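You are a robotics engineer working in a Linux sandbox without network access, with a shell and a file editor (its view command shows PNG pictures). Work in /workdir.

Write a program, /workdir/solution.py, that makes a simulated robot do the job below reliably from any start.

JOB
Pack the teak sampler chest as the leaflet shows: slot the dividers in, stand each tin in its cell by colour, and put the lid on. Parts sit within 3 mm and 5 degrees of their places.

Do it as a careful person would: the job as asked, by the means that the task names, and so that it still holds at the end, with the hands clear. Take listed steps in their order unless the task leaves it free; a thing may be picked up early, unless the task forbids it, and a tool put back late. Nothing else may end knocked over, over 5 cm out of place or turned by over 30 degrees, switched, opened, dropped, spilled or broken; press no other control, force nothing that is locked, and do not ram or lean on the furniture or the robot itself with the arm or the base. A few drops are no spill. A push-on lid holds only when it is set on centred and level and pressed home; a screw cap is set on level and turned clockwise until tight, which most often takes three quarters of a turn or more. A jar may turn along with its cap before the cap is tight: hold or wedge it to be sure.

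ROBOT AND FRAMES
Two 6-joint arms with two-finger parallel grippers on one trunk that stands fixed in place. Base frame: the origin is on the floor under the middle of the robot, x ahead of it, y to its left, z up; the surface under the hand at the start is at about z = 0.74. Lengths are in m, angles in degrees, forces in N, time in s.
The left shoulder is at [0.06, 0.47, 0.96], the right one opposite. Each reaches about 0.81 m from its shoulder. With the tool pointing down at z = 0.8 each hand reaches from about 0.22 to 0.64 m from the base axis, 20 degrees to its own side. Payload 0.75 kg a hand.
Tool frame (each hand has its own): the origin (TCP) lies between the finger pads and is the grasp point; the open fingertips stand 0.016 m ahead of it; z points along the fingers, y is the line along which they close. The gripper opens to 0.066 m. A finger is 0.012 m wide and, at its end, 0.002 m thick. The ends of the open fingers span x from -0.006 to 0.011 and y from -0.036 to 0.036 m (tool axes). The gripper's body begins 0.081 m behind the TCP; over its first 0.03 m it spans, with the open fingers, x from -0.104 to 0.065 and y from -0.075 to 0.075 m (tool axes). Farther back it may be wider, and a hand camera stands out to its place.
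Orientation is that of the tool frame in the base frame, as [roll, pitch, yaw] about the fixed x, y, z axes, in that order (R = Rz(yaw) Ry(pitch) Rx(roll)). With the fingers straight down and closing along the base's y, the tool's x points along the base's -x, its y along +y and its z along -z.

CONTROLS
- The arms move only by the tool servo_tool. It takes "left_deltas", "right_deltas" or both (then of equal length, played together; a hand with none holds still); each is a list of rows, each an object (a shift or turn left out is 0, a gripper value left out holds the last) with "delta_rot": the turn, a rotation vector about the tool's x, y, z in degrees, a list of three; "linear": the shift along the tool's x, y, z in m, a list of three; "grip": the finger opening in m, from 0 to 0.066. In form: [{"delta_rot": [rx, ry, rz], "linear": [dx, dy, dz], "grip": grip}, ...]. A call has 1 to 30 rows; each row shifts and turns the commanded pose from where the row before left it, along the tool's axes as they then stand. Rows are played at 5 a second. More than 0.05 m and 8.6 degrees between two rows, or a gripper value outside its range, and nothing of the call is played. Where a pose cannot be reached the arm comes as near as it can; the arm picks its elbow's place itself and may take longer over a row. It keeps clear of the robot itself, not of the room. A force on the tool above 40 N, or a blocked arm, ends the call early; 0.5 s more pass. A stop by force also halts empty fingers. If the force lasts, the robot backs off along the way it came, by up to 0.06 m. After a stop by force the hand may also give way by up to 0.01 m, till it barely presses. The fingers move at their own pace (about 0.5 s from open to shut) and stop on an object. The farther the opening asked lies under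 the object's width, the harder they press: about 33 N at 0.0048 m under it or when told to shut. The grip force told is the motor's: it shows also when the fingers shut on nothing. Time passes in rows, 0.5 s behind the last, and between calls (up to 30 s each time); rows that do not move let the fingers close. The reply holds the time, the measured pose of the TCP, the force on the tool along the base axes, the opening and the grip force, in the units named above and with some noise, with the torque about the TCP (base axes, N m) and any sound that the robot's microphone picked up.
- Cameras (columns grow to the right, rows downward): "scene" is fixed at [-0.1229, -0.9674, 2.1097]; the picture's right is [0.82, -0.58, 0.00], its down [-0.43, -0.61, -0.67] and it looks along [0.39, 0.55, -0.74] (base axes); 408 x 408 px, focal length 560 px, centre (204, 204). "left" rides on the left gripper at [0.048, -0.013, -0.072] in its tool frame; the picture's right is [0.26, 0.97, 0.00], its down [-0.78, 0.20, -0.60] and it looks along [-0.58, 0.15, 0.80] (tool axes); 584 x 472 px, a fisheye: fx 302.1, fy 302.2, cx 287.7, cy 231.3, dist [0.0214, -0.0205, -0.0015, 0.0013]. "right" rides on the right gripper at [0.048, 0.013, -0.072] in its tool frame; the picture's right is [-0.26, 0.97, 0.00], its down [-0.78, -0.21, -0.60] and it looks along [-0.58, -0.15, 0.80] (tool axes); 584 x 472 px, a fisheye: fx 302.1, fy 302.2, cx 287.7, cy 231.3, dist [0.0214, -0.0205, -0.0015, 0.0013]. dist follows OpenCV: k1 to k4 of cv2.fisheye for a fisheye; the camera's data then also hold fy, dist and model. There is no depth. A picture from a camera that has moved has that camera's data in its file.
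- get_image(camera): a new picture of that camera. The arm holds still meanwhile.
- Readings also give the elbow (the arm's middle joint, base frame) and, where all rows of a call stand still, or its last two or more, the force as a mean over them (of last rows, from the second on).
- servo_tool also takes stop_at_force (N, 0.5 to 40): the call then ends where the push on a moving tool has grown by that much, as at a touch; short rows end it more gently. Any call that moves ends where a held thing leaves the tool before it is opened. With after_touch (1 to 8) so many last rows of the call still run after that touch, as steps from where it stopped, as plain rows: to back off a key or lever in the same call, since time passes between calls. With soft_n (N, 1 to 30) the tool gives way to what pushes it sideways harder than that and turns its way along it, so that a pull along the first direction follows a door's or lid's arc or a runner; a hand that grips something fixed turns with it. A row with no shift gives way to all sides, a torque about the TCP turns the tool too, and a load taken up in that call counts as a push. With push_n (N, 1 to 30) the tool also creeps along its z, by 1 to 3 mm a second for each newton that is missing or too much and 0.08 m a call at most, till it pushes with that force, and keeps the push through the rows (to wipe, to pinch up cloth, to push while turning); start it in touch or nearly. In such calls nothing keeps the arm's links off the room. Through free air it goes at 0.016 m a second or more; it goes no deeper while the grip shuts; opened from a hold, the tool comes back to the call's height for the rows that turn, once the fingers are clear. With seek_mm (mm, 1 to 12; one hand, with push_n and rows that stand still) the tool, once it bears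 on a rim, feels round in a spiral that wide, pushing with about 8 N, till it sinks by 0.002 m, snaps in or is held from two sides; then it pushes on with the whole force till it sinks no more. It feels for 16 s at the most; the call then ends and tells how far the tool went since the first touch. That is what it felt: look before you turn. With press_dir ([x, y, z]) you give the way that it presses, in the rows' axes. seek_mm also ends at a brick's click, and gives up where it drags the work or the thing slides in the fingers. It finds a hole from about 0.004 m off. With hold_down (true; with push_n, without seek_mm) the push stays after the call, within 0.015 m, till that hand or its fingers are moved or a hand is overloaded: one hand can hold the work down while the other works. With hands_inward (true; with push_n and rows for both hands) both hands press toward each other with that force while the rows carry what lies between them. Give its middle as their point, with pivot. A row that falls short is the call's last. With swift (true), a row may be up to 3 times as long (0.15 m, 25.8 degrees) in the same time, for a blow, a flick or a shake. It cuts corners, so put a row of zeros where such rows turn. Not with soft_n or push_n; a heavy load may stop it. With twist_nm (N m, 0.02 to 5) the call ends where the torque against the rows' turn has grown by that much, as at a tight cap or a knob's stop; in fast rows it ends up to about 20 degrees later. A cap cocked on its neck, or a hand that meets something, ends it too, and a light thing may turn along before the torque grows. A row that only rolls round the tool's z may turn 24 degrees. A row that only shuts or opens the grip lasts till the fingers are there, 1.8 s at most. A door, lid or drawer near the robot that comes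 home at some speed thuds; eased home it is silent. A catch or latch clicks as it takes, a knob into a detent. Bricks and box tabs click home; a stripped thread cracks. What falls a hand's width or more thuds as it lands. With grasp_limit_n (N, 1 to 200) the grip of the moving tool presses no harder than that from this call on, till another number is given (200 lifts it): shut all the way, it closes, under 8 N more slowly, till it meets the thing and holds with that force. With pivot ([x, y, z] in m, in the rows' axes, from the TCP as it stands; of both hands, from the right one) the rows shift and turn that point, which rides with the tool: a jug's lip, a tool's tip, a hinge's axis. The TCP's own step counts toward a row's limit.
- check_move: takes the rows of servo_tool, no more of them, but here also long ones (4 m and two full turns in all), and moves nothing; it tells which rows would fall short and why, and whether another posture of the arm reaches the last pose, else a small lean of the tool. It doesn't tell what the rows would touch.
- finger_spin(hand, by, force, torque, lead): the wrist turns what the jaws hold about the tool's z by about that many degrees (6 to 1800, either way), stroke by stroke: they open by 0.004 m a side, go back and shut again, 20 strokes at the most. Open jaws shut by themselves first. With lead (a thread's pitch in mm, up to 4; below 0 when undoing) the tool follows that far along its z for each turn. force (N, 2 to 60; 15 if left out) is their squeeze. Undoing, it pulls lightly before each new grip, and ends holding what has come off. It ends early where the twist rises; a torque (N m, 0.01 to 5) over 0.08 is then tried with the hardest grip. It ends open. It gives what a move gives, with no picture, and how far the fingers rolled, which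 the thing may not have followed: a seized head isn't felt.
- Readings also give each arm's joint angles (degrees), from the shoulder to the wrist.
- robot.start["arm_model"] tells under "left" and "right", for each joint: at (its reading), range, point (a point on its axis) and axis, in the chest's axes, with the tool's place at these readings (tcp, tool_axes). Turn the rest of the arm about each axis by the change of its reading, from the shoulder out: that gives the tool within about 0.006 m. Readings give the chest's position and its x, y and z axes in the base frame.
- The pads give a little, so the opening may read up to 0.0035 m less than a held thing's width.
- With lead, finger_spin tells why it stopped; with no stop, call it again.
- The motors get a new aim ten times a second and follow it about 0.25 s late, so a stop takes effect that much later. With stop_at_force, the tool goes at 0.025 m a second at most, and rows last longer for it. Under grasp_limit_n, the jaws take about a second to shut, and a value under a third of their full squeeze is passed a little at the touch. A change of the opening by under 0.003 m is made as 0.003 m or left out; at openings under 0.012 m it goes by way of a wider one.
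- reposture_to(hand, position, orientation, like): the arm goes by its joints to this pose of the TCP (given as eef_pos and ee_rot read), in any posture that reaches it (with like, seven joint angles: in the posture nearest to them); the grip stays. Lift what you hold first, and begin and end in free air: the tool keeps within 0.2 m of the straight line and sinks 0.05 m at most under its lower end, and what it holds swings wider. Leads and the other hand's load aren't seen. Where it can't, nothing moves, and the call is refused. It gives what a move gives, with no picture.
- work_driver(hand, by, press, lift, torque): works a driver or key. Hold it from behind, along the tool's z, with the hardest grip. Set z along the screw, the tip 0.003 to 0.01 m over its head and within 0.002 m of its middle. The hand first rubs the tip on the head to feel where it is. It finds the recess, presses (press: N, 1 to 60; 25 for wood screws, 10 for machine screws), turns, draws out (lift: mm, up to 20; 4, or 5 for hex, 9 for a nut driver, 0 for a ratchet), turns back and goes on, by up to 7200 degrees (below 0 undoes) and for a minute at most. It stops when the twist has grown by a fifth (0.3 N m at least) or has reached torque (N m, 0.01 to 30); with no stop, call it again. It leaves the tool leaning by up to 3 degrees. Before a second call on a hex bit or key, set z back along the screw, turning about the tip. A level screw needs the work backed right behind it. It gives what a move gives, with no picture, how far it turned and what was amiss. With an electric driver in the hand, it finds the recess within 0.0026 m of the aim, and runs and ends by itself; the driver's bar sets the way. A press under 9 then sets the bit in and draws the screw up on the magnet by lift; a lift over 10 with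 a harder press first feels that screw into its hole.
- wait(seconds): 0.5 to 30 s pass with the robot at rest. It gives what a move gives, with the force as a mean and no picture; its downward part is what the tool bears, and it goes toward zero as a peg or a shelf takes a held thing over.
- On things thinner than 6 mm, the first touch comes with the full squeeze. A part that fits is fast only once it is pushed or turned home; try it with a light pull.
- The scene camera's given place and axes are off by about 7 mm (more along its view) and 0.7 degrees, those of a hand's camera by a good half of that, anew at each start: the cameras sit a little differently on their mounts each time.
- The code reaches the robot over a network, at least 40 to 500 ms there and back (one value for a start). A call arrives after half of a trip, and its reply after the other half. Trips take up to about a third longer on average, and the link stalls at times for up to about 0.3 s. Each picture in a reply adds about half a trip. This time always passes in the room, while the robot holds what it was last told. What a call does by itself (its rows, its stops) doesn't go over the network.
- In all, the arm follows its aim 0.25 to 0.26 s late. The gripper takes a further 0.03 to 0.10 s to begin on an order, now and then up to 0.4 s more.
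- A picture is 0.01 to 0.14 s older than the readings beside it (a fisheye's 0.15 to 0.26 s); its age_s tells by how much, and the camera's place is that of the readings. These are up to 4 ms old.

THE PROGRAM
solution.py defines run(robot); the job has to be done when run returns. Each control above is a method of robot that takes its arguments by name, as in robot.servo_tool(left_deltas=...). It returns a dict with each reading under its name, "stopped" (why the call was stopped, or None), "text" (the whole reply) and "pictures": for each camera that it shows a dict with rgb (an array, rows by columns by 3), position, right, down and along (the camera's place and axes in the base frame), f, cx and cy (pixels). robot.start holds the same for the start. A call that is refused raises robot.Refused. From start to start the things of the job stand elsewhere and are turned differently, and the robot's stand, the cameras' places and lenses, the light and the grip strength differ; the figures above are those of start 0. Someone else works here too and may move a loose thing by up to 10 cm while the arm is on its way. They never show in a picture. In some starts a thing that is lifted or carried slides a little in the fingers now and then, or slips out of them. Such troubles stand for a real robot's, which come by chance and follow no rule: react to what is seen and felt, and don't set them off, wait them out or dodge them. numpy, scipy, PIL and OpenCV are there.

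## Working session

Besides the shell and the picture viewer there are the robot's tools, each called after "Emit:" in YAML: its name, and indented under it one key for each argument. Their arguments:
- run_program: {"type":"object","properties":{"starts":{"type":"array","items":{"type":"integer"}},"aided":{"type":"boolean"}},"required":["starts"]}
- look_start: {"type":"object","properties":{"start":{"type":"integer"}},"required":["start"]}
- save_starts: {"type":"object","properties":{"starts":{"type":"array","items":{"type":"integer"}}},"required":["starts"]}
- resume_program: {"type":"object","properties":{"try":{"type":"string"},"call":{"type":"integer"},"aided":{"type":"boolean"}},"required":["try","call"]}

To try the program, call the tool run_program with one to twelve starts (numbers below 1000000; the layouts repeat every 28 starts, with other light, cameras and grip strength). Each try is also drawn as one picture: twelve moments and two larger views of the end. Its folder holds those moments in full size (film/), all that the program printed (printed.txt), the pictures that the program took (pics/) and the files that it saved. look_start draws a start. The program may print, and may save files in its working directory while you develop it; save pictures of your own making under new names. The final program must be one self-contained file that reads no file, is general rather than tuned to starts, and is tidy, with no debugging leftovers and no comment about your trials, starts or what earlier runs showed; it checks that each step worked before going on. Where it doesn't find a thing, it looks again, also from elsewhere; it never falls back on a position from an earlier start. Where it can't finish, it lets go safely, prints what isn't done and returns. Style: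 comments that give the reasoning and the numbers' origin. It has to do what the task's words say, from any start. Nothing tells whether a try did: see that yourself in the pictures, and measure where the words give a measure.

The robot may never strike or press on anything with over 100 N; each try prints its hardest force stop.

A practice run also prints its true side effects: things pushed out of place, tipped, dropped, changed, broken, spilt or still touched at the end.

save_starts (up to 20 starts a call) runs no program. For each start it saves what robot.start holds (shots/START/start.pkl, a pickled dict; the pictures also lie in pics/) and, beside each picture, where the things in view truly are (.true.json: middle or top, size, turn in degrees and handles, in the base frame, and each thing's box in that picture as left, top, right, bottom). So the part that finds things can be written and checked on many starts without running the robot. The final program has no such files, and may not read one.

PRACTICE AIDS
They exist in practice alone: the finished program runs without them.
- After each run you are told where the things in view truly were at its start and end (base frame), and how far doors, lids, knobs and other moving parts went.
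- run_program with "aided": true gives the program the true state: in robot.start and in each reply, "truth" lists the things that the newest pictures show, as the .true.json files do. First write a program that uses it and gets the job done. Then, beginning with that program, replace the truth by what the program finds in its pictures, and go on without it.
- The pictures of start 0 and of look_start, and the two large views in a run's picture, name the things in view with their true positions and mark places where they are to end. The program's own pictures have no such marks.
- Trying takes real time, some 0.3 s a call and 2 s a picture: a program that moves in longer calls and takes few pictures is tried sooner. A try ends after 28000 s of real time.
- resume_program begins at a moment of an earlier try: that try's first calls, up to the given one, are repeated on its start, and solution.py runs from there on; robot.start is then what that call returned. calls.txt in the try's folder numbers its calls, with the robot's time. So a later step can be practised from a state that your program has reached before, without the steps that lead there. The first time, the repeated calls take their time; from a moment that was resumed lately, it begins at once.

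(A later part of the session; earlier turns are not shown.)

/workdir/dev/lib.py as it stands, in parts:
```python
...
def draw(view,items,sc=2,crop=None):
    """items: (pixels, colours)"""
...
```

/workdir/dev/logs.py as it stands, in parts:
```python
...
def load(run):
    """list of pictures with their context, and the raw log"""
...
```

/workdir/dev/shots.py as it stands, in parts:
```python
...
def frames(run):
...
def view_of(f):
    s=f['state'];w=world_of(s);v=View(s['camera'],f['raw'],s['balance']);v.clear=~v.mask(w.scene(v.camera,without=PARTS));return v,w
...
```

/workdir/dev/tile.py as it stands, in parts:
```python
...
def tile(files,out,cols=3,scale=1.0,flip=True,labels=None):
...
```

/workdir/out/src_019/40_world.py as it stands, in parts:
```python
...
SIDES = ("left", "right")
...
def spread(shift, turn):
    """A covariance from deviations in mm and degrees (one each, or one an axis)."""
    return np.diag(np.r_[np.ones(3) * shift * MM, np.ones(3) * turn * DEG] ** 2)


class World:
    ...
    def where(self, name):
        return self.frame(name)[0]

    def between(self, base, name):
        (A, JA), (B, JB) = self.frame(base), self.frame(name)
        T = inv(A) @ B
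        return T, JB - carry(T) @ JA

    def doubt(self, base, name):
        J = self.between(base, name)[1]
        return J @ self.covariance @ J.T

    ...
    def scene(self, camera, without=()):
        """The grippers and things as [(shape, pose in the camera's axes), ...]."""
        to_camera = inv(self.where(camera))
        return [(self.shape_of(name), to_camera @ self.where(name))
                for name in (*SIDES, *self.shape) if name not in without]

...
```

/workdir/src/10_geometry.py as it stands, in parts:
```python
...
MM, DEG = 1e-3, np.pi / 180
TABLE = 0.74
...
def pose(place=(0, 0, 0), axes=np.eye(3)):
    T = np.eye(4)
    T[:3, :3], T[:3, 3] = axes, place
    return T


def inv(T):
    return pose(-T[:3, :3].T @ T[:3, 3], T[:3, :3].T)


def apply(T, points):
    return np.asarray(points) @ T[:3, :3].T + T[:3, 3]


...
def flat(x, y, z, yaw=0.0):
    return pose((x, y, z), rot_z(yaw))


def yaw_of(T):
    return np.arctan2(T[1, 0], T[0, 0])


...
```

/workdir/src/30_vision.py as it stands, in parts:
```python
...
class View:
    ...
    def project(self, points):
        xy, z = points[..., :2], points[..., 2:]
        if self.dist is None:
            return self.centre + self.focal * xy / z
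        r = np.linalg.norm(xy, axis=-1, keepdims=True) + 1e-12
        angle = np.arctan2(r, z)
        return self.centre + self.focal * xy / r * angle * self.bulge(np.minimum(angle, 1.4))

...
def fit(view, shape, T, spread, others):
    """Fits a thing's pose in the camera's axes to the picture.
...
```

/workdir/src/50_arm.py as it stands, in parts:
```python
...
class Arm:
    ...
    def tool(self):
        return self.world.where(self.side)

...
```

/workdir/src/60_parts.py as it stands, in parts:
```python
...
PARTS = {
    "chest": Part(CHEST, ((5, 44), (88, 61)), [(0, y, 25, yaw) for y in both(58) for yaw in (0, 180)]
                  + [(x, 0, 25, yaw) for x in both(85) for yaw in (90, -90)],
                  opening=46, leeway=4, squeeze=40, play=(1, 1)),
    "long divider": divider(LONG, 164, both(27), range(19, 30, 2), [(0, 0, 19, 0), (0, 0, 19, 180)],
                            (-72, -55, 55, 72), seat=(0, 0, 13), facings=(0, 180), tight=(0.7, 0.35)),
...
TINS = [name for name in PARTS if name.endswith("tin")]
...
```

```bash
cd /workdir/dev && python3 story.py '020_start54' '' | cut -c1-170 | grep -v "spotted\|carry\|gripped" | sed -n 1,200p | grep -n -B12 -A14 "STOPPED" | head -90
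```

```text
26-190   pushed 1.3 [-0.2  0.4  1.1]
27-194   pressed 1.2 [-0.6  0.6  0.6]
28-201   final [] lon[-0.9  0.   1.3]
29-201 pick black tin right lean 0 
30-217   dipped to 35.6: 29.0 [ 2.2 -1.7 28.6]
31-224   dipped to 0.0: -1.1 [ 1.1  0.2 -1.2]
32-228   final [] lon[-0.4 -0.2  2.1] bla[ 1.5 -0.8 -0. ]
33-228 pick red tin right lean 8 
34-245   dipped to 35.6: 30.8 [ 2.1 -1.6 30.5]
35-250   dipped to 0.0: -0.1 [-0.6 -0.3 -0.3]
36-254   final [] lon[-0.2 -0.3  2.4] red[-0.2 -0.3 -0.4]
37-254 pick long divider right lean 0 
38:267 STOPPED ["right joints allow a turn about the tool's z of: [200.0, -150.0]", 'stops so far: 1, the hardest at 48 N', 'stopped in row 5 (right hand): the force on the 
39-268 SETBACK the right arm was stopped
40-268 pick blue tin right lean 0 
41-293   dipped to 35.6: 27.9 [ 3.3 -1.5 27.4]
42-300   dipped to 0.0: -0.3 [ 0.8 -0.7 -0.5]
43-304   final [] lon[-0.  -0.2  2.2] bla[-2.2 -1.   0. ] blu[ 0.9 -0.8  0. ]
44-304 pick black tin right lean 0 
45-318   dipped to 0.0: -1.1 [ 0.1  0.6 -1.2]
46-322   final [] lon[ 0.1 -0.3  2.3] bla[ 0.5 -0.7 -0.1]
47-322 pick long divider left lean 0 
48:333 STOPPED ["left joints allow a turn about the tool's z of: [140.0, -200.0]", 'stops so far: 2, the hardest at 48 N', 'stopped in row 5 (left hand): the force on the to
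49-334 SETBACK the left arm was stopped
50-334 pick long divider right lean 8 
51:346 STOPPED ["right joints allow a turn about the tool's z of: [200.0, -140.0]", 'stops so far: 3, the hardest at 55 N', 'stopped in row 5 (right hand): the force on the 
52-347 SETBACK the right arm was stopped
53-347 pick white tin right lean 8 
54-373   dipped to 35.6: 31.6 [ 1.3 -1.5 31.3]
55-380   dipped to 0.0: -0.4 [-0.6 -0.6 -0.5]
56-384   final [] lon[-0.2 -0.2  2. ] bla[-2.8 -0.1 -0. ] whi[-0.3 -1.   0.1]
57-384 pick black tin left lean 0 
58-403 SETBACK the fingers do not get to the black tin
59-403 pick black tin right lean 8 
60-411 SETBACK the black tin or a neighbour has been moved
61-411 search black tin
62-424 adopt black tin [-3.4  0.2 -0.8]
63-424 pick black tin left lean 0 
64-427 SETBACK the black tin or a neighbour has been moved
65-427 search black tin
```

```bash
cd /workdir/dev && for s in 47 51 53 48 52; do echo == $s; python3 story.py 020_start$s '' | grep "pick\|SETBACK\|adopt\|search\|HIND\|put down" | cut -c1-60 | awk '{printf "%s; ", $0}' | sed 's/ lean [0-9]* *//g; s/SETBACK the/!/g; s/ divider//g' | cut -c1-1500; echo; done
```

```text
== 47
6 search chest; 8 pick chest right; 29 pick long left; 76 pick first short left; 112 pick second short left; 150 search yellow tin; 154 pick yellow tin right; 182 pick black tin right; 223 pick black tin right; 248 pick black tin right; 266 pick black tin right; 288 pick red tin right; 315 pick blue tin right; 347 search white tin; 362 pick long right; 374 ! right arm was stopped; 374 pick long left; 387 ! left arm was stopped; 387 pick long right; 400 ! right arm was stopped; 400 pick long left; 413 ! left arm was stopped; 413 pick long right; 426 ! right arm was stopped; 426 pick long left; 439 ! left arm was stopped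; 439 pick long left; 453 ! left arm was stopped; 453 pick long left; 466 ! left arm was stopped; 466 pick long right; 479 ! right arm was stopped; 479 pick long right; 494 ! right arm was stopped; 494 pick long right; 508 ! right arm was stopped; 508 pick long left; 521 ! left arm was stopped; 521 pick long right; 534 ! right arm was stopped; 534 pick long left; 547 ! left arm was stopped; 547 pick long left; 555 ! left arm was stopped; 555 pick long left; 561 ! left arm was stopped; 561 pick long left; 568 ! left arm was stopped; 568 pick long left; 574 ! left arm was stopped; 574 pick long left; 579 ! long or a neighbour has been moved; 579 search long; 591 adopt long [0.  0.1 0.2]; 591 pick white tin right; 652 pick black tin right; 676 pick green tin right; 715 pick lid left; 736 ! fingers do not get to the lid; 736 pick lid left; 

== 51
6 search chest; 8 pick chest left; 29 pick long left; 69 pick first short left; 115 pick second short left; 157 search yellow tin; 161 pick yellow tin right; 195 pick black tin right; 220 pick red tin right; 252 pick blue tin right; 281 pick long right; 303 ! right arm was stopped; 303 pick long left; 317 ! left arm was stopped; 317 pick long right; 330 ! right arm was stopped; 330 pick long left; 343 ! left arm was stopped; 343 pick long right; 356 ! right arm was stopped; 356 pick long left; 369 ! left arm was stopped; 369 pick long right; 382 ! right arm was stopped; 382 pick long left; 395 ! left arm was stopped; 395 pick long left; 409 ! left arm was stopped; 409 pick long right; 423 ! right arm was stopped; 423 pick long left; 429 ! left arm was stopped; 429 pick long right; 442 ! right arm was stopped; 442 pick long left; 455 ! left arm was stopped; 455 pick long left; 470 ! left arm was stopped; 470 pick long right; 484 ! right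 arm was stopped; 484 pick long left; 490 ! left arm was stopped; 490 pick long right; 496 ! right arm was stopped; 496 pick long right; 503 ! right arm was stopped; 503 pick long right; 509 ! right arm was stopped; 509 pick long right; 516 ! right arm was stopped; 516 pick long right; 522 ! right arm was stopped; 522 pick long right; 529 ! right arm was stopped; 529 pick long right; 535 ! right arm was stopped; 535 pick long right; 542 ! right arm was stopped; 542 pick long right; 548 ! right arm was stopped; 548 pick long right; 557 ! right ar

== 53
6 search chest; 8 pick chest left; 35 pick long left; 95 pick first short left; 139 pick second short left; 171 search yellow tin; 175 pick yellow tin right; 204 pick long right; 228 pick black tin right; 255 pick black tin left; 272 pick long right; 284 ! right arm was stopped; 284 pick long left; 297 ! left arm was stopped; 297 pick long right; 310 ! right arm was stopped; 310 pick long left; 323 ! left arm was stopped; 323 pick long right; 336 ! right arm was stopped; 336 pick long left; 349 ! left arm was stopped; 349 pick long right; 355 ! right arm was stopped; 355 pick long right; 369 ! right arm was stopped; 369 pick long right; 382 ! right arm was stopped; 382 pick long left; 395 ! left arm was stopped; 395 pick long right; 401 ! long or a neighbour has been moved; 401 search long; 412 adopt long [-1.2 -1.1 -0.5]; 412 pick red tin right; 430 ! fingers do not get to the red tin; 430 pick red tin right; 461 ! red tin does not show in the hand; 463 ! red tin cannot be put in as it is held; 465 ! red tin cannot be put in as it is held; 465 put down red tin; 474 pick yellow tin right; 504 pick black tin left; 556 pick black tin left; 580 search red tin; 591 pick red tin rightfallen; 637 pick blue tin right; 667 pick white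 tin right; 696 pick green tin right; 745 pick green tin left; 762 pick lid left; 

== 48
6 search chest; 8 pick chest left; 12 ! chest or a neighbour has been moved; 12 search chest; 15 pick chest left; 36 pick long left; 75 pick first short left; 113 pick second short left; 147 search yellow tin; 151 pick yellow tin right; 177 pick long right; 197 pick black tin right; 222 pick red tin right; 254 pick blue tin right; 281 pick white tin right; 306 search green tin; 315 pick green tin right; 349 pick lid left; 

== 52
6 search chest; 8 pick chest left; 29 pick long left; 64 pick first short left; 96 pick second short left; 132 search yellow tin; 136 pick yellow tin right; 174 pick black tin right; 178 ! black tin or a neighbour has been moved; 178 pick black tin right; 204 pick red tin right; 229 pick blue tin right; 267 pick white tin right; 299 pick green tin right; 324 search lid; 331 pick lid left; 
```

```bash
cd /workdir/dev && cat > seats.py <<'E'
# seats.py RUNGLOB [v] : estimated against true offsets from the seats at each inspection
from shots import *
import glob
TR={'long divider':'long divider','yellow tin':'ginger tin','black tin':'smoked tin','red tin':'rosella tin','blue tin':'oolong tin','white tin':'jasmine tin','green tin':'pandan tin'}
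E={}
for d in sorted(glob.glob('/workdir/runs/'+sys.argv[1])):
    run=d.split('/')[-1];log=pickle.load(open(d+'/log.pkl','rb'));st=tr=None
    if len(sys.argv)>2: print(run)
    for n,kw,r in log:
        if n=='get_image': tr={t['name']:t for t in r.get('truth',[])}
        if n!='note': continue
        if kw['name']=='state': st=kw
        if kw['name']=='phase' and kw['text'].startswith('  final') and 'teak chest' in tr:
            c=tr['teak chest'];a=c['yaw']*DEG;C=st['where']['chest']
            if np.cos(a-yaw_of(C))<0: a+=np.pi
            Ct=flat(*c['centre'][:2],TABLE,a);out=[]
            for k in st['known']:
                if st['parent'][k]=='chest' and TR.get(k) in tr:
                    seat=np.array(PARTS[k].seat)*MM;est=(st['value'][k][:3,3]-seat)/MM
                    t=(apply(inv(Ct),tr[TR[k]]['centre'])-seat-[0,0,PARTS[k].shape.middle[2]])/MM
                    E.setdefault(k,[]).append(np.r_[est-t,t])
                    if max(np.linalg.norm(est),np.linalg.norm(t))>1.8: out.append(f"{k[:3]} est{est.round(1)} true{t.round(1)}")
            if len(sys.argv)>2 and out and kw['call']<int(sys.argv[2]): print('  ',kw['call'],' '.join(out))
for k,e in E.items():
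    e=np.array(e);print(k,len(e),'err mean',e[:,:3].mean(0),'sd',e[:,:3].std(0),'max',abs(e[:,:3]).max(0),'true max',np.linalg.norm(e[:,3:5],axis=1).max().round(1))
E
python3 seats.py '020*' 420; python3 -c "
import pickle
for n,kw,r in pickle.load(open('/workdir/runs/020_start54/log.pkl','rb'))[200:]:
    if n=='get_image': print([t for t in r['truth'] if 'chest' in t['name'] or 'long' in t['name']]);break"
```

```text
020_start47
   223 lon est[ 0.3 -0.7  2. ] true[-0.  0. -1.] bla est[ 2.3 -3.1 -0. ] true[ 1.6 -3.  -0.4]
   248 lon est[ 0.4 -0.6  1.9] true[-0.  0. -1.] bla est[ 1.5 -2.8 -0.1] true[ 1.6 -3.  -0.4]
   266 lon est[ 0.5 -0.6  1.9] true[-0.  0. -1.] bla est[ 1.9 -2.5 -0. ] true[ 1.6 -2.  -0.4]
   288 lon est[ 0.5 -0.6  1.9] true[-0.  0. -1.]
   315 lon est[ 0.6 -0.6  2. ] true[-0.  0. -1.]
   347 lon est[ 0.6 -0.6  2. ] true[-0.  0. -1.]
020_start48
   147 lon est[-0.4  0.5  1.7] true[ 0.  0. -1.]
   177 lon est[-0.2  0.8  2.3] true[-1.  1. -1.]
020_start51
   220 lon est[ 0.  -0.7  1.9] true[ 0.  0. -1.]
   252 lon est[ 0.  -0.7  2. ] true[ 0.  0. -1.] bla est[ 0.4 -1.8  0.1] true[ 0.  -1.  -0.4]
   281 lon est[ 0.1 -0.8  2.2] true[ 0.  0. -1.] bla est[ 0.5 -1.7  0.2] true[ 0.  -1.  -0.4]
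020_start52
   204 bla est[ 0.5 -1.9 -0.1] true[ 0.  -2.  -0.4]
   229 bla est[ 0.4 -1.9 -0.1] true[ 0.  -2.  -0.4]
   267 bla est[ 0.5 -1.9 -0.1] true[ 0.  -2.  -0.4] blu est[-0.5 -1.2 -0.2] true[-0.  -2.  -0.4]
   299 bla est[ 0.6 -2.  -0.1] true[ 0.  -2.  -0.4] blu est[-0.2 -1.3 -0.3] true[-0.  -2.  -0.4]
   324 bla est[ 0.5 -1.9 -0.1] true[ 0.  -2.  -0.4] blu est[-0.2 -1.2 -0.3] true[-0.  -2.  -0.4]
   365 bla est[ 0.5 -1.9 -0.1] true[ 0.  -1.  -0.4]
020_start53
   204 lon est[-0.4  1.   2.2] true[ 0.  0. -1.]
   255 bla est[-1.4  1.8 -0. ] true[-0.5  2.  -0.4]
   272 lon est[0.3 0.3 3.1] true[ 1. -0. -1.]
020_start54
   175 lon est[ 0.3 -0.8  2.3] true[ 0.  0. -1.]
   228 lon est[-0.4 -0.2  2.1] true[-1.  1. -1.]
   254 lon est[-0.2 -0.3  2.4] true[-1.  1. -1.]
   304 lon est[-0.  -0.2  2.2] true[ 0.  1. -1.] bla est[-2.2 -1.   0. ] true[-3.  -0.  -0.4]
   322 lon est[ 0.1 -0.3  2.3] true[ 0.  1. -1.]
   384 lon est[-0.2 -0.2  2. ] true[-1.  1. -1.] bla est[-2.8 -0.1 -0. ] true[-4.   1.  -0.4]
long divider 73 err mean [-0.06 -0.27  2.09] sd [0.91 0.56 0.87] max [2.24 1.28 4.07] true max 1.4
yellow tin 55 err mean [ 0.13 -0.19  0.14] sd [0.52 0.6  0.13] max [0.98 1.31 0.4 ] true max 3.5
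black tin 46 err mean [ 0.13 -0.28  0.27] sd [0.52 0.62 0.13] max [1.22 1.32 0.61] true max 4.1
red tin 32 err mean [-0.09 -0.06 -0.01] sd [0.75 0.52 0.24] max [1.62 0.79 0.39] true max 1.6
blue tin 26 err mean [ 0.23 -0.1   0.16] sd [0.5  0.56 0.14] max [1.29 1.01 0.42] true max 2.0
white tin 19 err mean [ 0.12 -0.13  0.4 ] sd [0.46 0.73 0.18] max [0.94 1.18 0.79] true max 2.2
green tin 11 err mean [-0.06 -0.08  0.13] sd [0.65 0.53 0.16] max [1.18 0.92 0.36] true max 3.9
[{'name': 'teak chest', 'centre': [0.318, -0.003, 0.764], 'size': [0.182, 0.128, 0.048], 'yaw': -90.0, 'tilt': 0, 'foot_top_z': [0.74, 0.788]}, {'name': 'long divider', 'centre': [0.318, -0.003, 0.768], 'size': [0.164, 0.004, 0.032], 'yaw': -90.0, 'tilt': 0, 'foot_top_z': [0.752, 0.784]}, {'name': 'oolong tin', 'centre': [0.532, -0.265, 0.773], 'size': [0.045, 0.045, 0.058], 'yaw': -86.0, 'tilt': 0, 'foot_top_z': [0.744, 0.802]}, {'name': 'chest leaflet', 'centre': [0.812, 0.045, 0.873], 'size': [0.42, 0.193, 0.265], 'yaw': -91.0, 'tilt': 0, 'foot_top_z': [0.74, 1.005]}]
```

```bash
cd /workdir/dev && python3 story.py 020_start47 'sh' 196 288 | cut -c1-150 | grep -v "see \(lid\|red\|blue\|white\|green\|long\|first\|second\|yellow\)"; python3 shots.py 020_start47 "[205,210,216,219,223,241,244,248]" 4 0.6
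```

```text
== 020_start47
196     see chest (0.81, 217)
196     see black tin (0.78, 79)
196   hover 3.0 entry [-1.19 -0.79] [-0.03  0.46 -0.04] miss [1.19 0.79]
198     see chest (0.85, 221)
198     see black tin (0.81, 72)
198   dipped to 35.6: 30.4 [ 3.3 -1.7 29.9]
201     see chest (0.82, 230)
201     see black tin (0.71, 76)
201   hover 3.0 entry [-0.68  0.09] [-0.03 -0.23 -0.02] miss [0.68 0.09]
203     see chest (0.81, 236)
203     see black tin (0.78, 74)
203   dipped to 0.0: -2.1 [ 0.8 -1.1 -2.2]
206     see chest (0.8, 231)
206     see black tin (0.8, 76)
206   hover 4.5 entry [-0.05 -0.85] [-0.09  0.08 -0.19] miss [0.05 0.85]
208     see chest (0.81, 233)
208     see black tin (0.79, 74)
208   hover 4.9 entry [-0.96  0.16] [-0.13  0.03  0.15] miss [0.96 0.16]
210     see chest (0.78, 236)
210     see black tin (0.74, 78)
210   hover 9.5 entry [1.64 0.27] [ 0.03  0.09 -0.07] miss [1.64 0.27]
212     see chest (0.81, 236)
212     see black tin (0.78, 75)
212   hover 4.3 entry [-0.31 -0.4 ] [ 0.06 -0.02 -0.05] miss [0.31 0.4 ]
214     see chest (0.8, 233)
214     see black tin (0.78, 76)
214   dipped to 0.0: -0.9 [ 1.3 -0.8 -1. ]
217     see chest (0.8, 236)
217     see black tin (0.8, 78)
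217   hover 5.4 entry [0.12 0.79] [-0.02  0.16 -0.13] miss [0.12 0.79]
219     see chest (0.79, 229)
219     see black tin (0.78, 74)
219   dipped to 0.0: -1.8 [ 0.7 -0.8 -2. ]
223     see chest (0.72, 255)
223     see black tin (0.71, 51)
223   final [] lon[ 0.3 -0.7  2. ] bla[ 2.3 -3.1 -0. ]
223 pick black tin right lean 0 
225     see black tin (0.87, 53)
225   hover 29 [ 0.3  0.2 51.6  0.  -0.1  0.1]
227     see black tin (0.84, 72)
227   hover 29 [-1.4  0.4  2.3  0.   0.1  0.1]
229     see black tin (0.79, 107)
229   hover 0 [-0.4 -0.  -0.2 -0.   0.1  0. ]
230   gripped 44.1 of 45.0 miss 0.4 0.1
233     see chest (0.79, 227)
233     see black tin (0.77, 75)
233   hover 7.4 entry [2.78 1.15] [-0.62  0.92 -0.09] miss [2.78 1.15]
235     see chest (0.82, 234)
235     see black tin (0.74, 73)
235   hover 4.2 entry [-0.27  1.28] [0.   0.25 0.06] miss [0.27 1.28]
237     see chest (0.81, 236)
237     see black tin (0.74, 75)
237   hover 4.9 entry [-0.79  0.72] [-0.1   0.31  0.07] miss [0.79 0.72]
239     see chest (0.79, 237)
239     see black tin (0.77, 75)
239   dipped to 0.0: -2.1 [ 0.6 -1.5 -2.4]
242     see chest (0.84, 224)
242     see black tin (0.78, 77)
242   hover 5.3 entry [-0.38  0.28] [ 0.16 -0.15 -0.05] miss [0.38 0.28]
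244     see chest (0.81, 231)
244     see black tin (0.73, 74)
244   dipped to 0.0: -2.6 [ 0.6 -0.6 -2.6]
248     see chest (0.71, 261)
248     see black tin (0.7, 51)
248   final [] lon[ 0.4 -0.6  1.9] bla[ 1.5 -2.8 -0.1]
248 pick black tin right lean 0 
250     see black tin (0.79, 56)
250   hover 29 [-1.3 -0.5 49.7  0.1 -0.2  0.4]
252     see black tin (0.79, 67)
252   hover 29 [-0.4  0.4  0.5 -0.1  0.1  0.3]
254     see black tin (0.81, 106)
254   hover 0 [ 0.1  0.2 -1.8 -0.1 -0.1  0.5]
255   gripped 43.7 of 44.9 miss 1.8 0.5
258     see chest (0.79, 239)
258     see black tin (0.84, 74)
258   hover 5.8 entry [2.13 1.53] [-0.49  0.2   0.02] miss [2.13 1.53]
260     see chest (0.81, 234)
260     see black tin (0.83, 75)
260   hover 5.4 entry [0.35 0.35] [ 0.08 -0.03 -0.01] miss [0.35 0.35]
262     see chest (0.79, 234)
262     see black tin (0.79, 72)
262   dipped to 0.0: -2.2 [ 1.2 -0.5 -2.4]
266     see chest (0.7, 259)
266     see black tin (0.75, 41)
266   final [] lon[ 0.5 -0.6  1.9] bla[ 1.9 -2.5 -0. ]
266 pick black tin right lean 0 
268     see black tin (0.83, 54)
268   hover 29 [-1.4  0.8 52.6 -0.  -0.1  0.7]
270     see black tin (0.81, 74)
270   hover 29 [-1.3 -0.2 -0.9 -0.1 -0.2  0.3]
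272     see black tin (0.77, 118)
272   hover 0 [-1.1  0.3 -3.6  0.1 -0.2  0.3]
274     see black tin (0.83, 100)
274   hover 0 [ 0.  -0.1  3.4  0.   0.2 -0.2]
276     see black tin (0.79, 100)
276   hover 0 [ 2.1 -0.1  3.6 -0.1  0.8  0.1]
278     see black tin (0.81, 110)
278   hover 0 [ 0.3 -0.1  0.  -0.1 -0.1 -0.1]
279   gripped 44.5 of 45.0 miss 0.3 0.1
282     see chest (0.79, 237)
282     see black tin (0.87, 69)
282   hover 4.1 entry [ 0.47 -0.06] [ 0.34 -0.53  0.02] miss [0.47 0.06]
284     see chest (0.82, 238)
284     see black tin (0.82, 62)
284   dipped to 0.0: -1.0 [-0.   0.9 -1.3]
288     see chest (0.71, 255)
288     see black tin (0.77, 48)
288   final [] lon[ 0.5 -0.6  1.9] bla[ 0.2 -0.6 -0.1]
288 pick red tin right lean 4 
```

```bash
cd /workdir/dev && cat > tinerr2.py <<'E'
# in-hand estimate at release against the inspection, in the tool's axes
from shots import *
import glob
TR={'yellow tin':'ginger tin','black tin':'smoked tin','red tin':'rosella tin','blue tin':'oolong tin','white tin':'jasmine tin','green tin':'pandan tin'}
E={}
for d in sorted(sum([glob.glob('/workdir/runs/'+g) for g in sys.argv[1].split(',')],[])):
    run=d.split('/')[-1];log=pickle.load(open(d+'/log.pkl','rb'));last={};first={};tr={}
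    for n,kw,r in log:
        if n=='get_image': tr={t['name']:t for t in r.get('truth',[])}
        if n!='note' or kw['name']!='state': continue
        for k in TINS:
            if k not in kw['known']: last.pop(k,0);first.pop(k,0);continue
            if kw['parent'][k] in SIDES: last[k]=kw;first.setdefault(k,kw)
            elif kw['parent'][k]=='chest' and k in last:
                s=last.pop(k);f=first.pop(k);h=s['parent'][k];C=inv(s['where']['chest']);T=C@s['where'][k];tool=C@s['where'][h]
                err=(T[:3,3]-np.r_[kw['value'][k][:2,3],12*MM])/MM
                m=PARTS[k].shape.middle+[0,0,.029]
                drift=(apply(s['value'][k],m)-apply(f['value'][k],m))/MM
                e=tool[:3,:3].T@err;e[1]*=1 if h=='right' else -1
                ya=np.arctan2(tool[1,1],tool[0,1]);Rh=np.array([[np.sin(ya),-np.cos(ya)],[np.cos(ya),np.sin(ya)]])
                E.setdefault(k,[]).append(np.r_[e,drift,np.linalg.norm(kw['value'][k][:2,3]/MM-PARTS[k].seat[:2])])
                if len(sys.argv)>2 and np.linalg.norm(err[:2])>1.3: print(run,kw['call'],k,'err tool',e.round(1),'drift in hand',drift.round(1),'tilt',(np.arccos(T[2,2])/DEG).round(1))
for k,e in E.items():
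    e=np.array(e);print(f'{k:11}',len(e),'err mean',e[:,:3].mean(0),'sd',e[:,:3].std(0),'drift',np.median(e[:,3:6],0),'off',np.percentile(e[:,6],[50,90,100]))
E
python3 tinerr2.py '015*,017*,020*' v; python3 shots.py 020_start47 "[186,189,219,244]" 4 1.0 2 "((300,130),380,500)"
```

```text
015_start10 268 black tin err tool [-2.3 -0.7  2.6] drift in hand [-0.6 -0.3  0.5] tilt 0.3
015_start12 202 black tin err tool [-1.4 -0.9  2. ] drift in hand [-0.3 -0.1  0.6] tilt 0.6
015_start12 221 black tin err tool [-1.3 -0.7  1.9] drift in hand [-0.1 -0.   0.1] tilt 0.1
015_start14 177 yellow tin err tool [-1.8  0.4 -0.1] drift in hand [-0.1 -0.  -0.3] tilt 0.7
015_start15 211 black tin err tool [-1.9 -0.6  1.8] drift in hand [-0.2 -0.1  0.2] tilt 0.3
015_start2 260 black tin err tool [-1.7 -0.4  1.6] drift in hand [-0.3 -0.2  0.3] tilt 0.4
015_start2 314 blue tin err tool [-1.9 -0.4  2.2] drift in hand [ 0.1  0.1 -0.4] tilt 0.1
015_start3 274 black tin err tool [-1.7 -1.   2.3] drift in hand [-0.1 -0.1  0.1] tilt 0.3
015_start4 252 red tin err tool [-1.5 -0.8  1.6] drift in hand [-0.   0.1 -0.2] tilt 0.1
015_start4 297 blue tin err tool [-1.3 -0.4  1.6] drift in hand [-0.  -0.1 -0.4] tilt 0.4
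015_start5 241 black tin err tool [-2.4 -0.8  2.5] drift in hand [-0.3 -0.1  0.4] tilt 0.3
015_start6 246 red tin err tool [-0.7  1.   0.5] drift in hand [-0.4  0.   0.6] tilt 0.6
015_start8 283 red tin err tool [-2.3 -0.4 -1.3] drift in hand [ 0.2  0.  -0.2] tilt 0.7
020_start47 223 black tin err tool [-2.7 -0.6  1.6] drift in hand [-0.5 -0.2  0.6] tilt 0.4
020_start47 248 black tin err tool [-2.2 -0.8  2.3] drift in hand [-0.4  0.   0.5] tilt 0.2
020_start47 266 black tin err tool [-2.  -0.9  2. ] drift in hand [-0.2 -0.   0.1] tilt 0.4
020_start47 288 black tin err tool [-1.2 -0.9  0.9] drift in hand [-0.1 -0.   0.2] tilt 0.8
020_start47 676 black tin err tool [-1.2 -0.8  1.1] drift in hand [-0.  -0.1  0.1] tilt 0.4
020_start48 177 yellow tin err tool [1.7 0.1 1.1] drift in hand [ 0.   0.  -0.1] tilt 0.5
020_start53 255 black tin err tool [-1.8 -0.4  1.4] drift in hand [-0.  -0.3 -0. ] tilt 0.2
020_start53 556 black tin err tool [-1.9 -0.2  1.3] drift in hand [-1.9  0.3 -4.2] tilt 0.1
020_start53 745 green tin err tool [-3.7 -0.  -0.7] drift in hand [ 0.8  0.2 -0. ] tilt 0.3
020_start54 322 black tin err tool [-1.3 -0.7  0.8] drift in hand [-0.4  0.   0.4] tilt 0.3
yellow tin  21 err mean [-0.33 -0.14  0.05] sd [0.68 0.42 0.76] drift [ 0.04  0.01 -0.32] off [1.   1.8  2.92]
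black tin   36 err mean [-0.98 -0.49  0.92] sd [0.83 0.36 0.93] drift [-0.11 -0.06  0.06] off [1.63 3.04 3.84]
red tin     20 err mean [-0.31 -0.06  0.09] sd [0.67 0.41 0.57] drift [ 0.    0.02 -0.25] off [0.73 1.85 2.78]
blue tin    21 err mean [-0.47 -0.    0.35] sd [0.5  0.26 0.61] drift [ 0.11  0.01 -0.4 ] off [0.91 2.49 4.07]
white tin   17 err mean [-0.43  0.06 -0.09] sd [0.35 0.37 0.44] drift [ 0.2   0.14 -0.52] off [0.86 1.75 1.92]
green tin   21 err mean [-0.44  0.06  0.11] sd [0.81 0.34 0.32] drift [ 0.08  0.02 -0.26] off [0.9  2.82 4.46]
```

```bash
cd /workdir/dev && python3 story.py 020_start47 's' 182 196 | grep "black" | tr '\n' ';'; python3 shots.py 020_start47 "[189,191,219,312]" 4 0.72 2 "((300,140),520,560)"
```

```text
182 pick black tin right lean 0 ;184     see black tin (0.99, 60);186     see black tin (0.98, 76);188     see black tin (0.88, 112);191     see black tin (0.76, 78);191 carry black tin;193     see black tin (0.75, 76);196     see black tin (0.78, 79);
```

View /workdir/out/t.png

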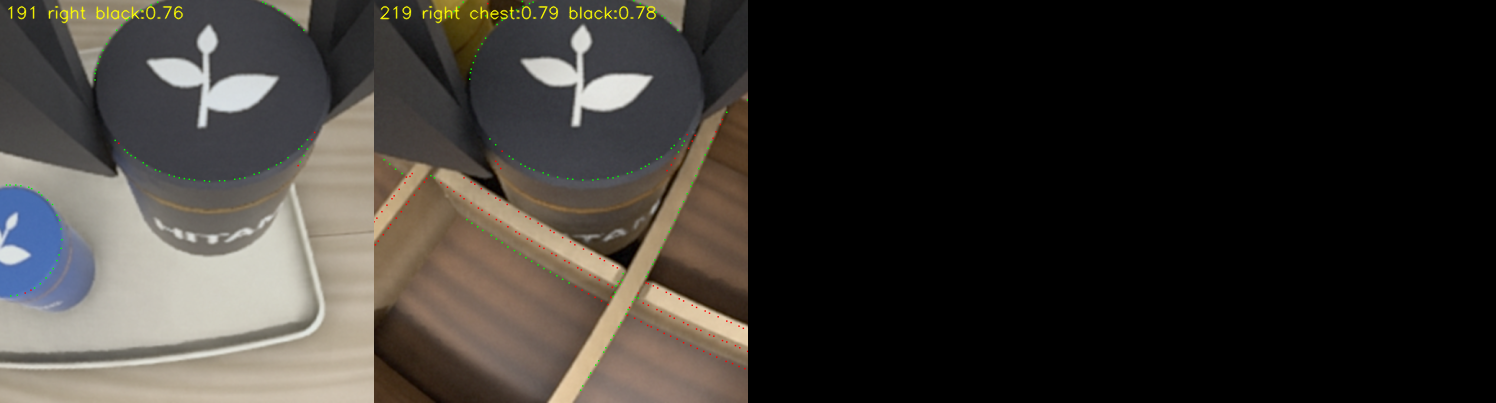

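```bash
cd /workdir/dev && cat > z4.py <<'E'
from shots import *
for run,name,lo,hi in (('020_start47','black tin',154,224),('015_start5','black tin',150,241),('015_start2','blue tin',285,314)):
  F=frames(run);print(run)
  for c,f in F.items():
    if not lo<=c<=hi or 'state' not in f: continue
    ss=[s for s in f['see'] if s['thing']==name and s['sighting']]
    if not ss: continue
    v,w=view_of(f);T=w.between(v.camera,name)[0];top=apply(T,[0,0,.058]);ray=top/np.linalg.norm(top)
    s=fit(v,w.shape[name],T,spread(5,.1),w.scene(v.camera,[name]))
    free=(apply(s.pose,[0,0,.058])-top)@ray/MM
    print('  ',c,w.parent[name],'z %.1f'%(w.where(name)[2,3]/MM-744),'dist %.0f'%(np.linalg.norm(top)/MM),'free fit along ray %.1f'%free,'sd ray %.2f'%(np.sqrt((T[:3,:3].T@ray)@w.doubt(v.camera,name)[:3,:3]@(T[:3,:3].T@ray))/MM),(apply(w.between(f['h'],name)[0],[0,0,.058])/MM).round(1))
    if w.parent[name] in SIDES and c>lo+45 and run!='020_start47': break
E
python3 z4.py
```

```text
020_start47
   157 None z -0.4 dist 166 free fit along ray 0.1 sd ray 1.45 [104.7 -54.9  71.7]
   159 None z -0.1 dist 126 free fit along ray 0.9 sd ray 1.50 [101.1 -54.   22.8]
   184 None z -0.3 dist 159 free fit along ray 0.0 sd ray 0.50 [ 5.8  1.  84.6]
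   186 None z -0.3 dist 107 free fit along ray -0.0 sd ray 0.33 [ 1.2  0.1 28.2]
   188 None z -0.4 dist 83 free fit along ray -0.0 sd ray 0.25 [2.8 0.  0.6]
   191 right z 87.4 dist 83 free fit along ray -0.0 sd ray 0.36 [-0.3 -0.3 -1. ]
   193 right z 82.2 dist 83 free fit along ray -0.0 sd ray 0.33 [-0.3 -0.3 -1. ]
   196 right z 47.1 dist 83 free fit along ray 0.0 sd ray 0.27 [-0.3 -0.3 -1. ]
   198 right z 38.5 dist 83 free fit along ray 0.0 sd ray 0.30 [-0.3 -0.3 -1. ]
   201 right z 11.6 dist 83 free fit along ray 0.0 sd ray 0.24 [-0.4 -0.3 -0.9]
   203 right z 6.4 dist 84 free fit along ray 0.1 sd ray 0.28 [-0.6 -0.4 -0.6]
   206 right z 13.0 dist 84 free fit along ray 0.1 sd ray 0.23 [-0.7 -0.4 -0.6]
   208 right z 13.5 dist 84 free fit along ray 0.0 sd ray 0.20 [-0.7 -0.4 -0.6]
   210 right z 18.1 dist 84 free fit along ray 0.0 sd ray 0.19 [-0.7 -0.4 -0.6]
   212 right z 12.9 dist 84 free fit along ray 0.2 sd ray 0.17 [-0.7 -0.4 -0.5]
   214 right z 7.6 dist 84 free fit along ray 0.1 sd ray 0.25 [-0.7 -0.4 -0.5]
   217 right z 13.9 dist 84 free fit along ray 0.0 sd ray 0.22 [-0.7 -0.4 -0.5]
   219 right z 6.6 dist 84 free fit along ray 0.0 sd ray 0.27 [-0.8 -0.4 -0.4]
   223 chest z 8.5 dist 189 free fit along ray -0.2 sd ray 0.45 [-39.1 -38.4  91.4]
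015_start5
   214 None z -0.7 dist 166 free fit along ray 0.0 sd ray 0.60 [ 5.7  2.  84.2]
   216 None z -0.9 dist 118 free fit along ray 0.1 sd ray 0.42 [ 5.7  0.5 33.1]
   218 None z -1.0 dist 92 free fit along ray -0.0 sd ray 0.31 [ 4.8 -0.   3.2]
   221 right z 83.8 dist 94 free fit along ray -0.0 sd ray 0.43 [ 2.5 -0.3  4. ]
015_start2
   287 None z 0.4 dist 168 free fit along ray 0.0 sd ray 0.50 [ 5.3  1.8 83.2]
   289 None z 0.2 dist 123 free fit along ray 0.1 sd ray 0.35 [ 3.8 -0.8 34.3]
   291 None z 0.2 dist 95 free fit along ray 0.0 sd ray 0.29 [ 4.9 -0.4  3.4]
   293 None z 0.2 dist 94 free fit along ray -0.0 sd ray 0.26 [ 4.4 -0.5  1.6]
   296 right z 82.9 dist 96 free fit along ray 0.1 sd ray 0.49 [ 3.5 -0.5  3.1]
   298 right z 84.6 dist 96 free fit along ray -3.0 sd ray 0.46 [ 3.5 -0.5  3.1]
   301 right z 48.3 dist 96 free fit along ray -3.0 sd ray 0.38 [ 3.5 -0.5  3.1]
   303 right z 36.9 dist 96 free fit along ray -0.0 sd ray 0.38 [ 3.5 -0.4  3.1]
   306 right z 12.7 dist 96 free fit along ray -3.2 sd ray 0.33 [ 3.5 -0.4  3. ]
   308 right z 12.2 dist 96 free fit along ray -3.2 sd ray 0.29 [ 3.5 -0.4  3. ]
   310 right z 6.0 dist 96 free fit along ray -3.2 sd ray 0.34 [ 3.7 -0.3  2.8]
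   314 chest z 8.4 dist 189 free fit along ray 0.4 sd ray 0.45 [  8.4 -63.1  90.6]
```

```bash
cd /workdir/dev && cat > z5.py <<'E'
from shots import *
ims=[];labs=[]
for run,name,c,k in (('020_start47','black tin',188,0),('020_start47','black tin',191,3),('020_start47','black tin',219,3),('015_start2','blue tin',310,3)):
    f=frames(run)[c];v,w=view_of(f);T=w.between(v.camera,name)[0];top=apply(T,[0,0,.058]);ray=top/np.linalg.norm(top)
    a=np.arange(90)*4*DEG;items=[]
    for d,col in ((0,[0,255,0]),(k,[0,0,255])):
        X=pose(-ray*d*MM)@T
        for r,z in ((22.5,58),(22.5,46),(21.5,0)):
            items.append((v.project(apply(X,np.c_[r*np.cos(a),r*np.sin(a),a*0+z]*MM)),[col]))
    v.rgb=v.rgb*1.5
    ims.append(draw(v,items,4,(v.project(top)+[0,22],720,820)));labs.append(f'{c}')
tile(ims,'/workdir/out/t.png',2,0.85,flip=False,labels=labs)
E
python3 z5.py
```

```text
(no output)
```

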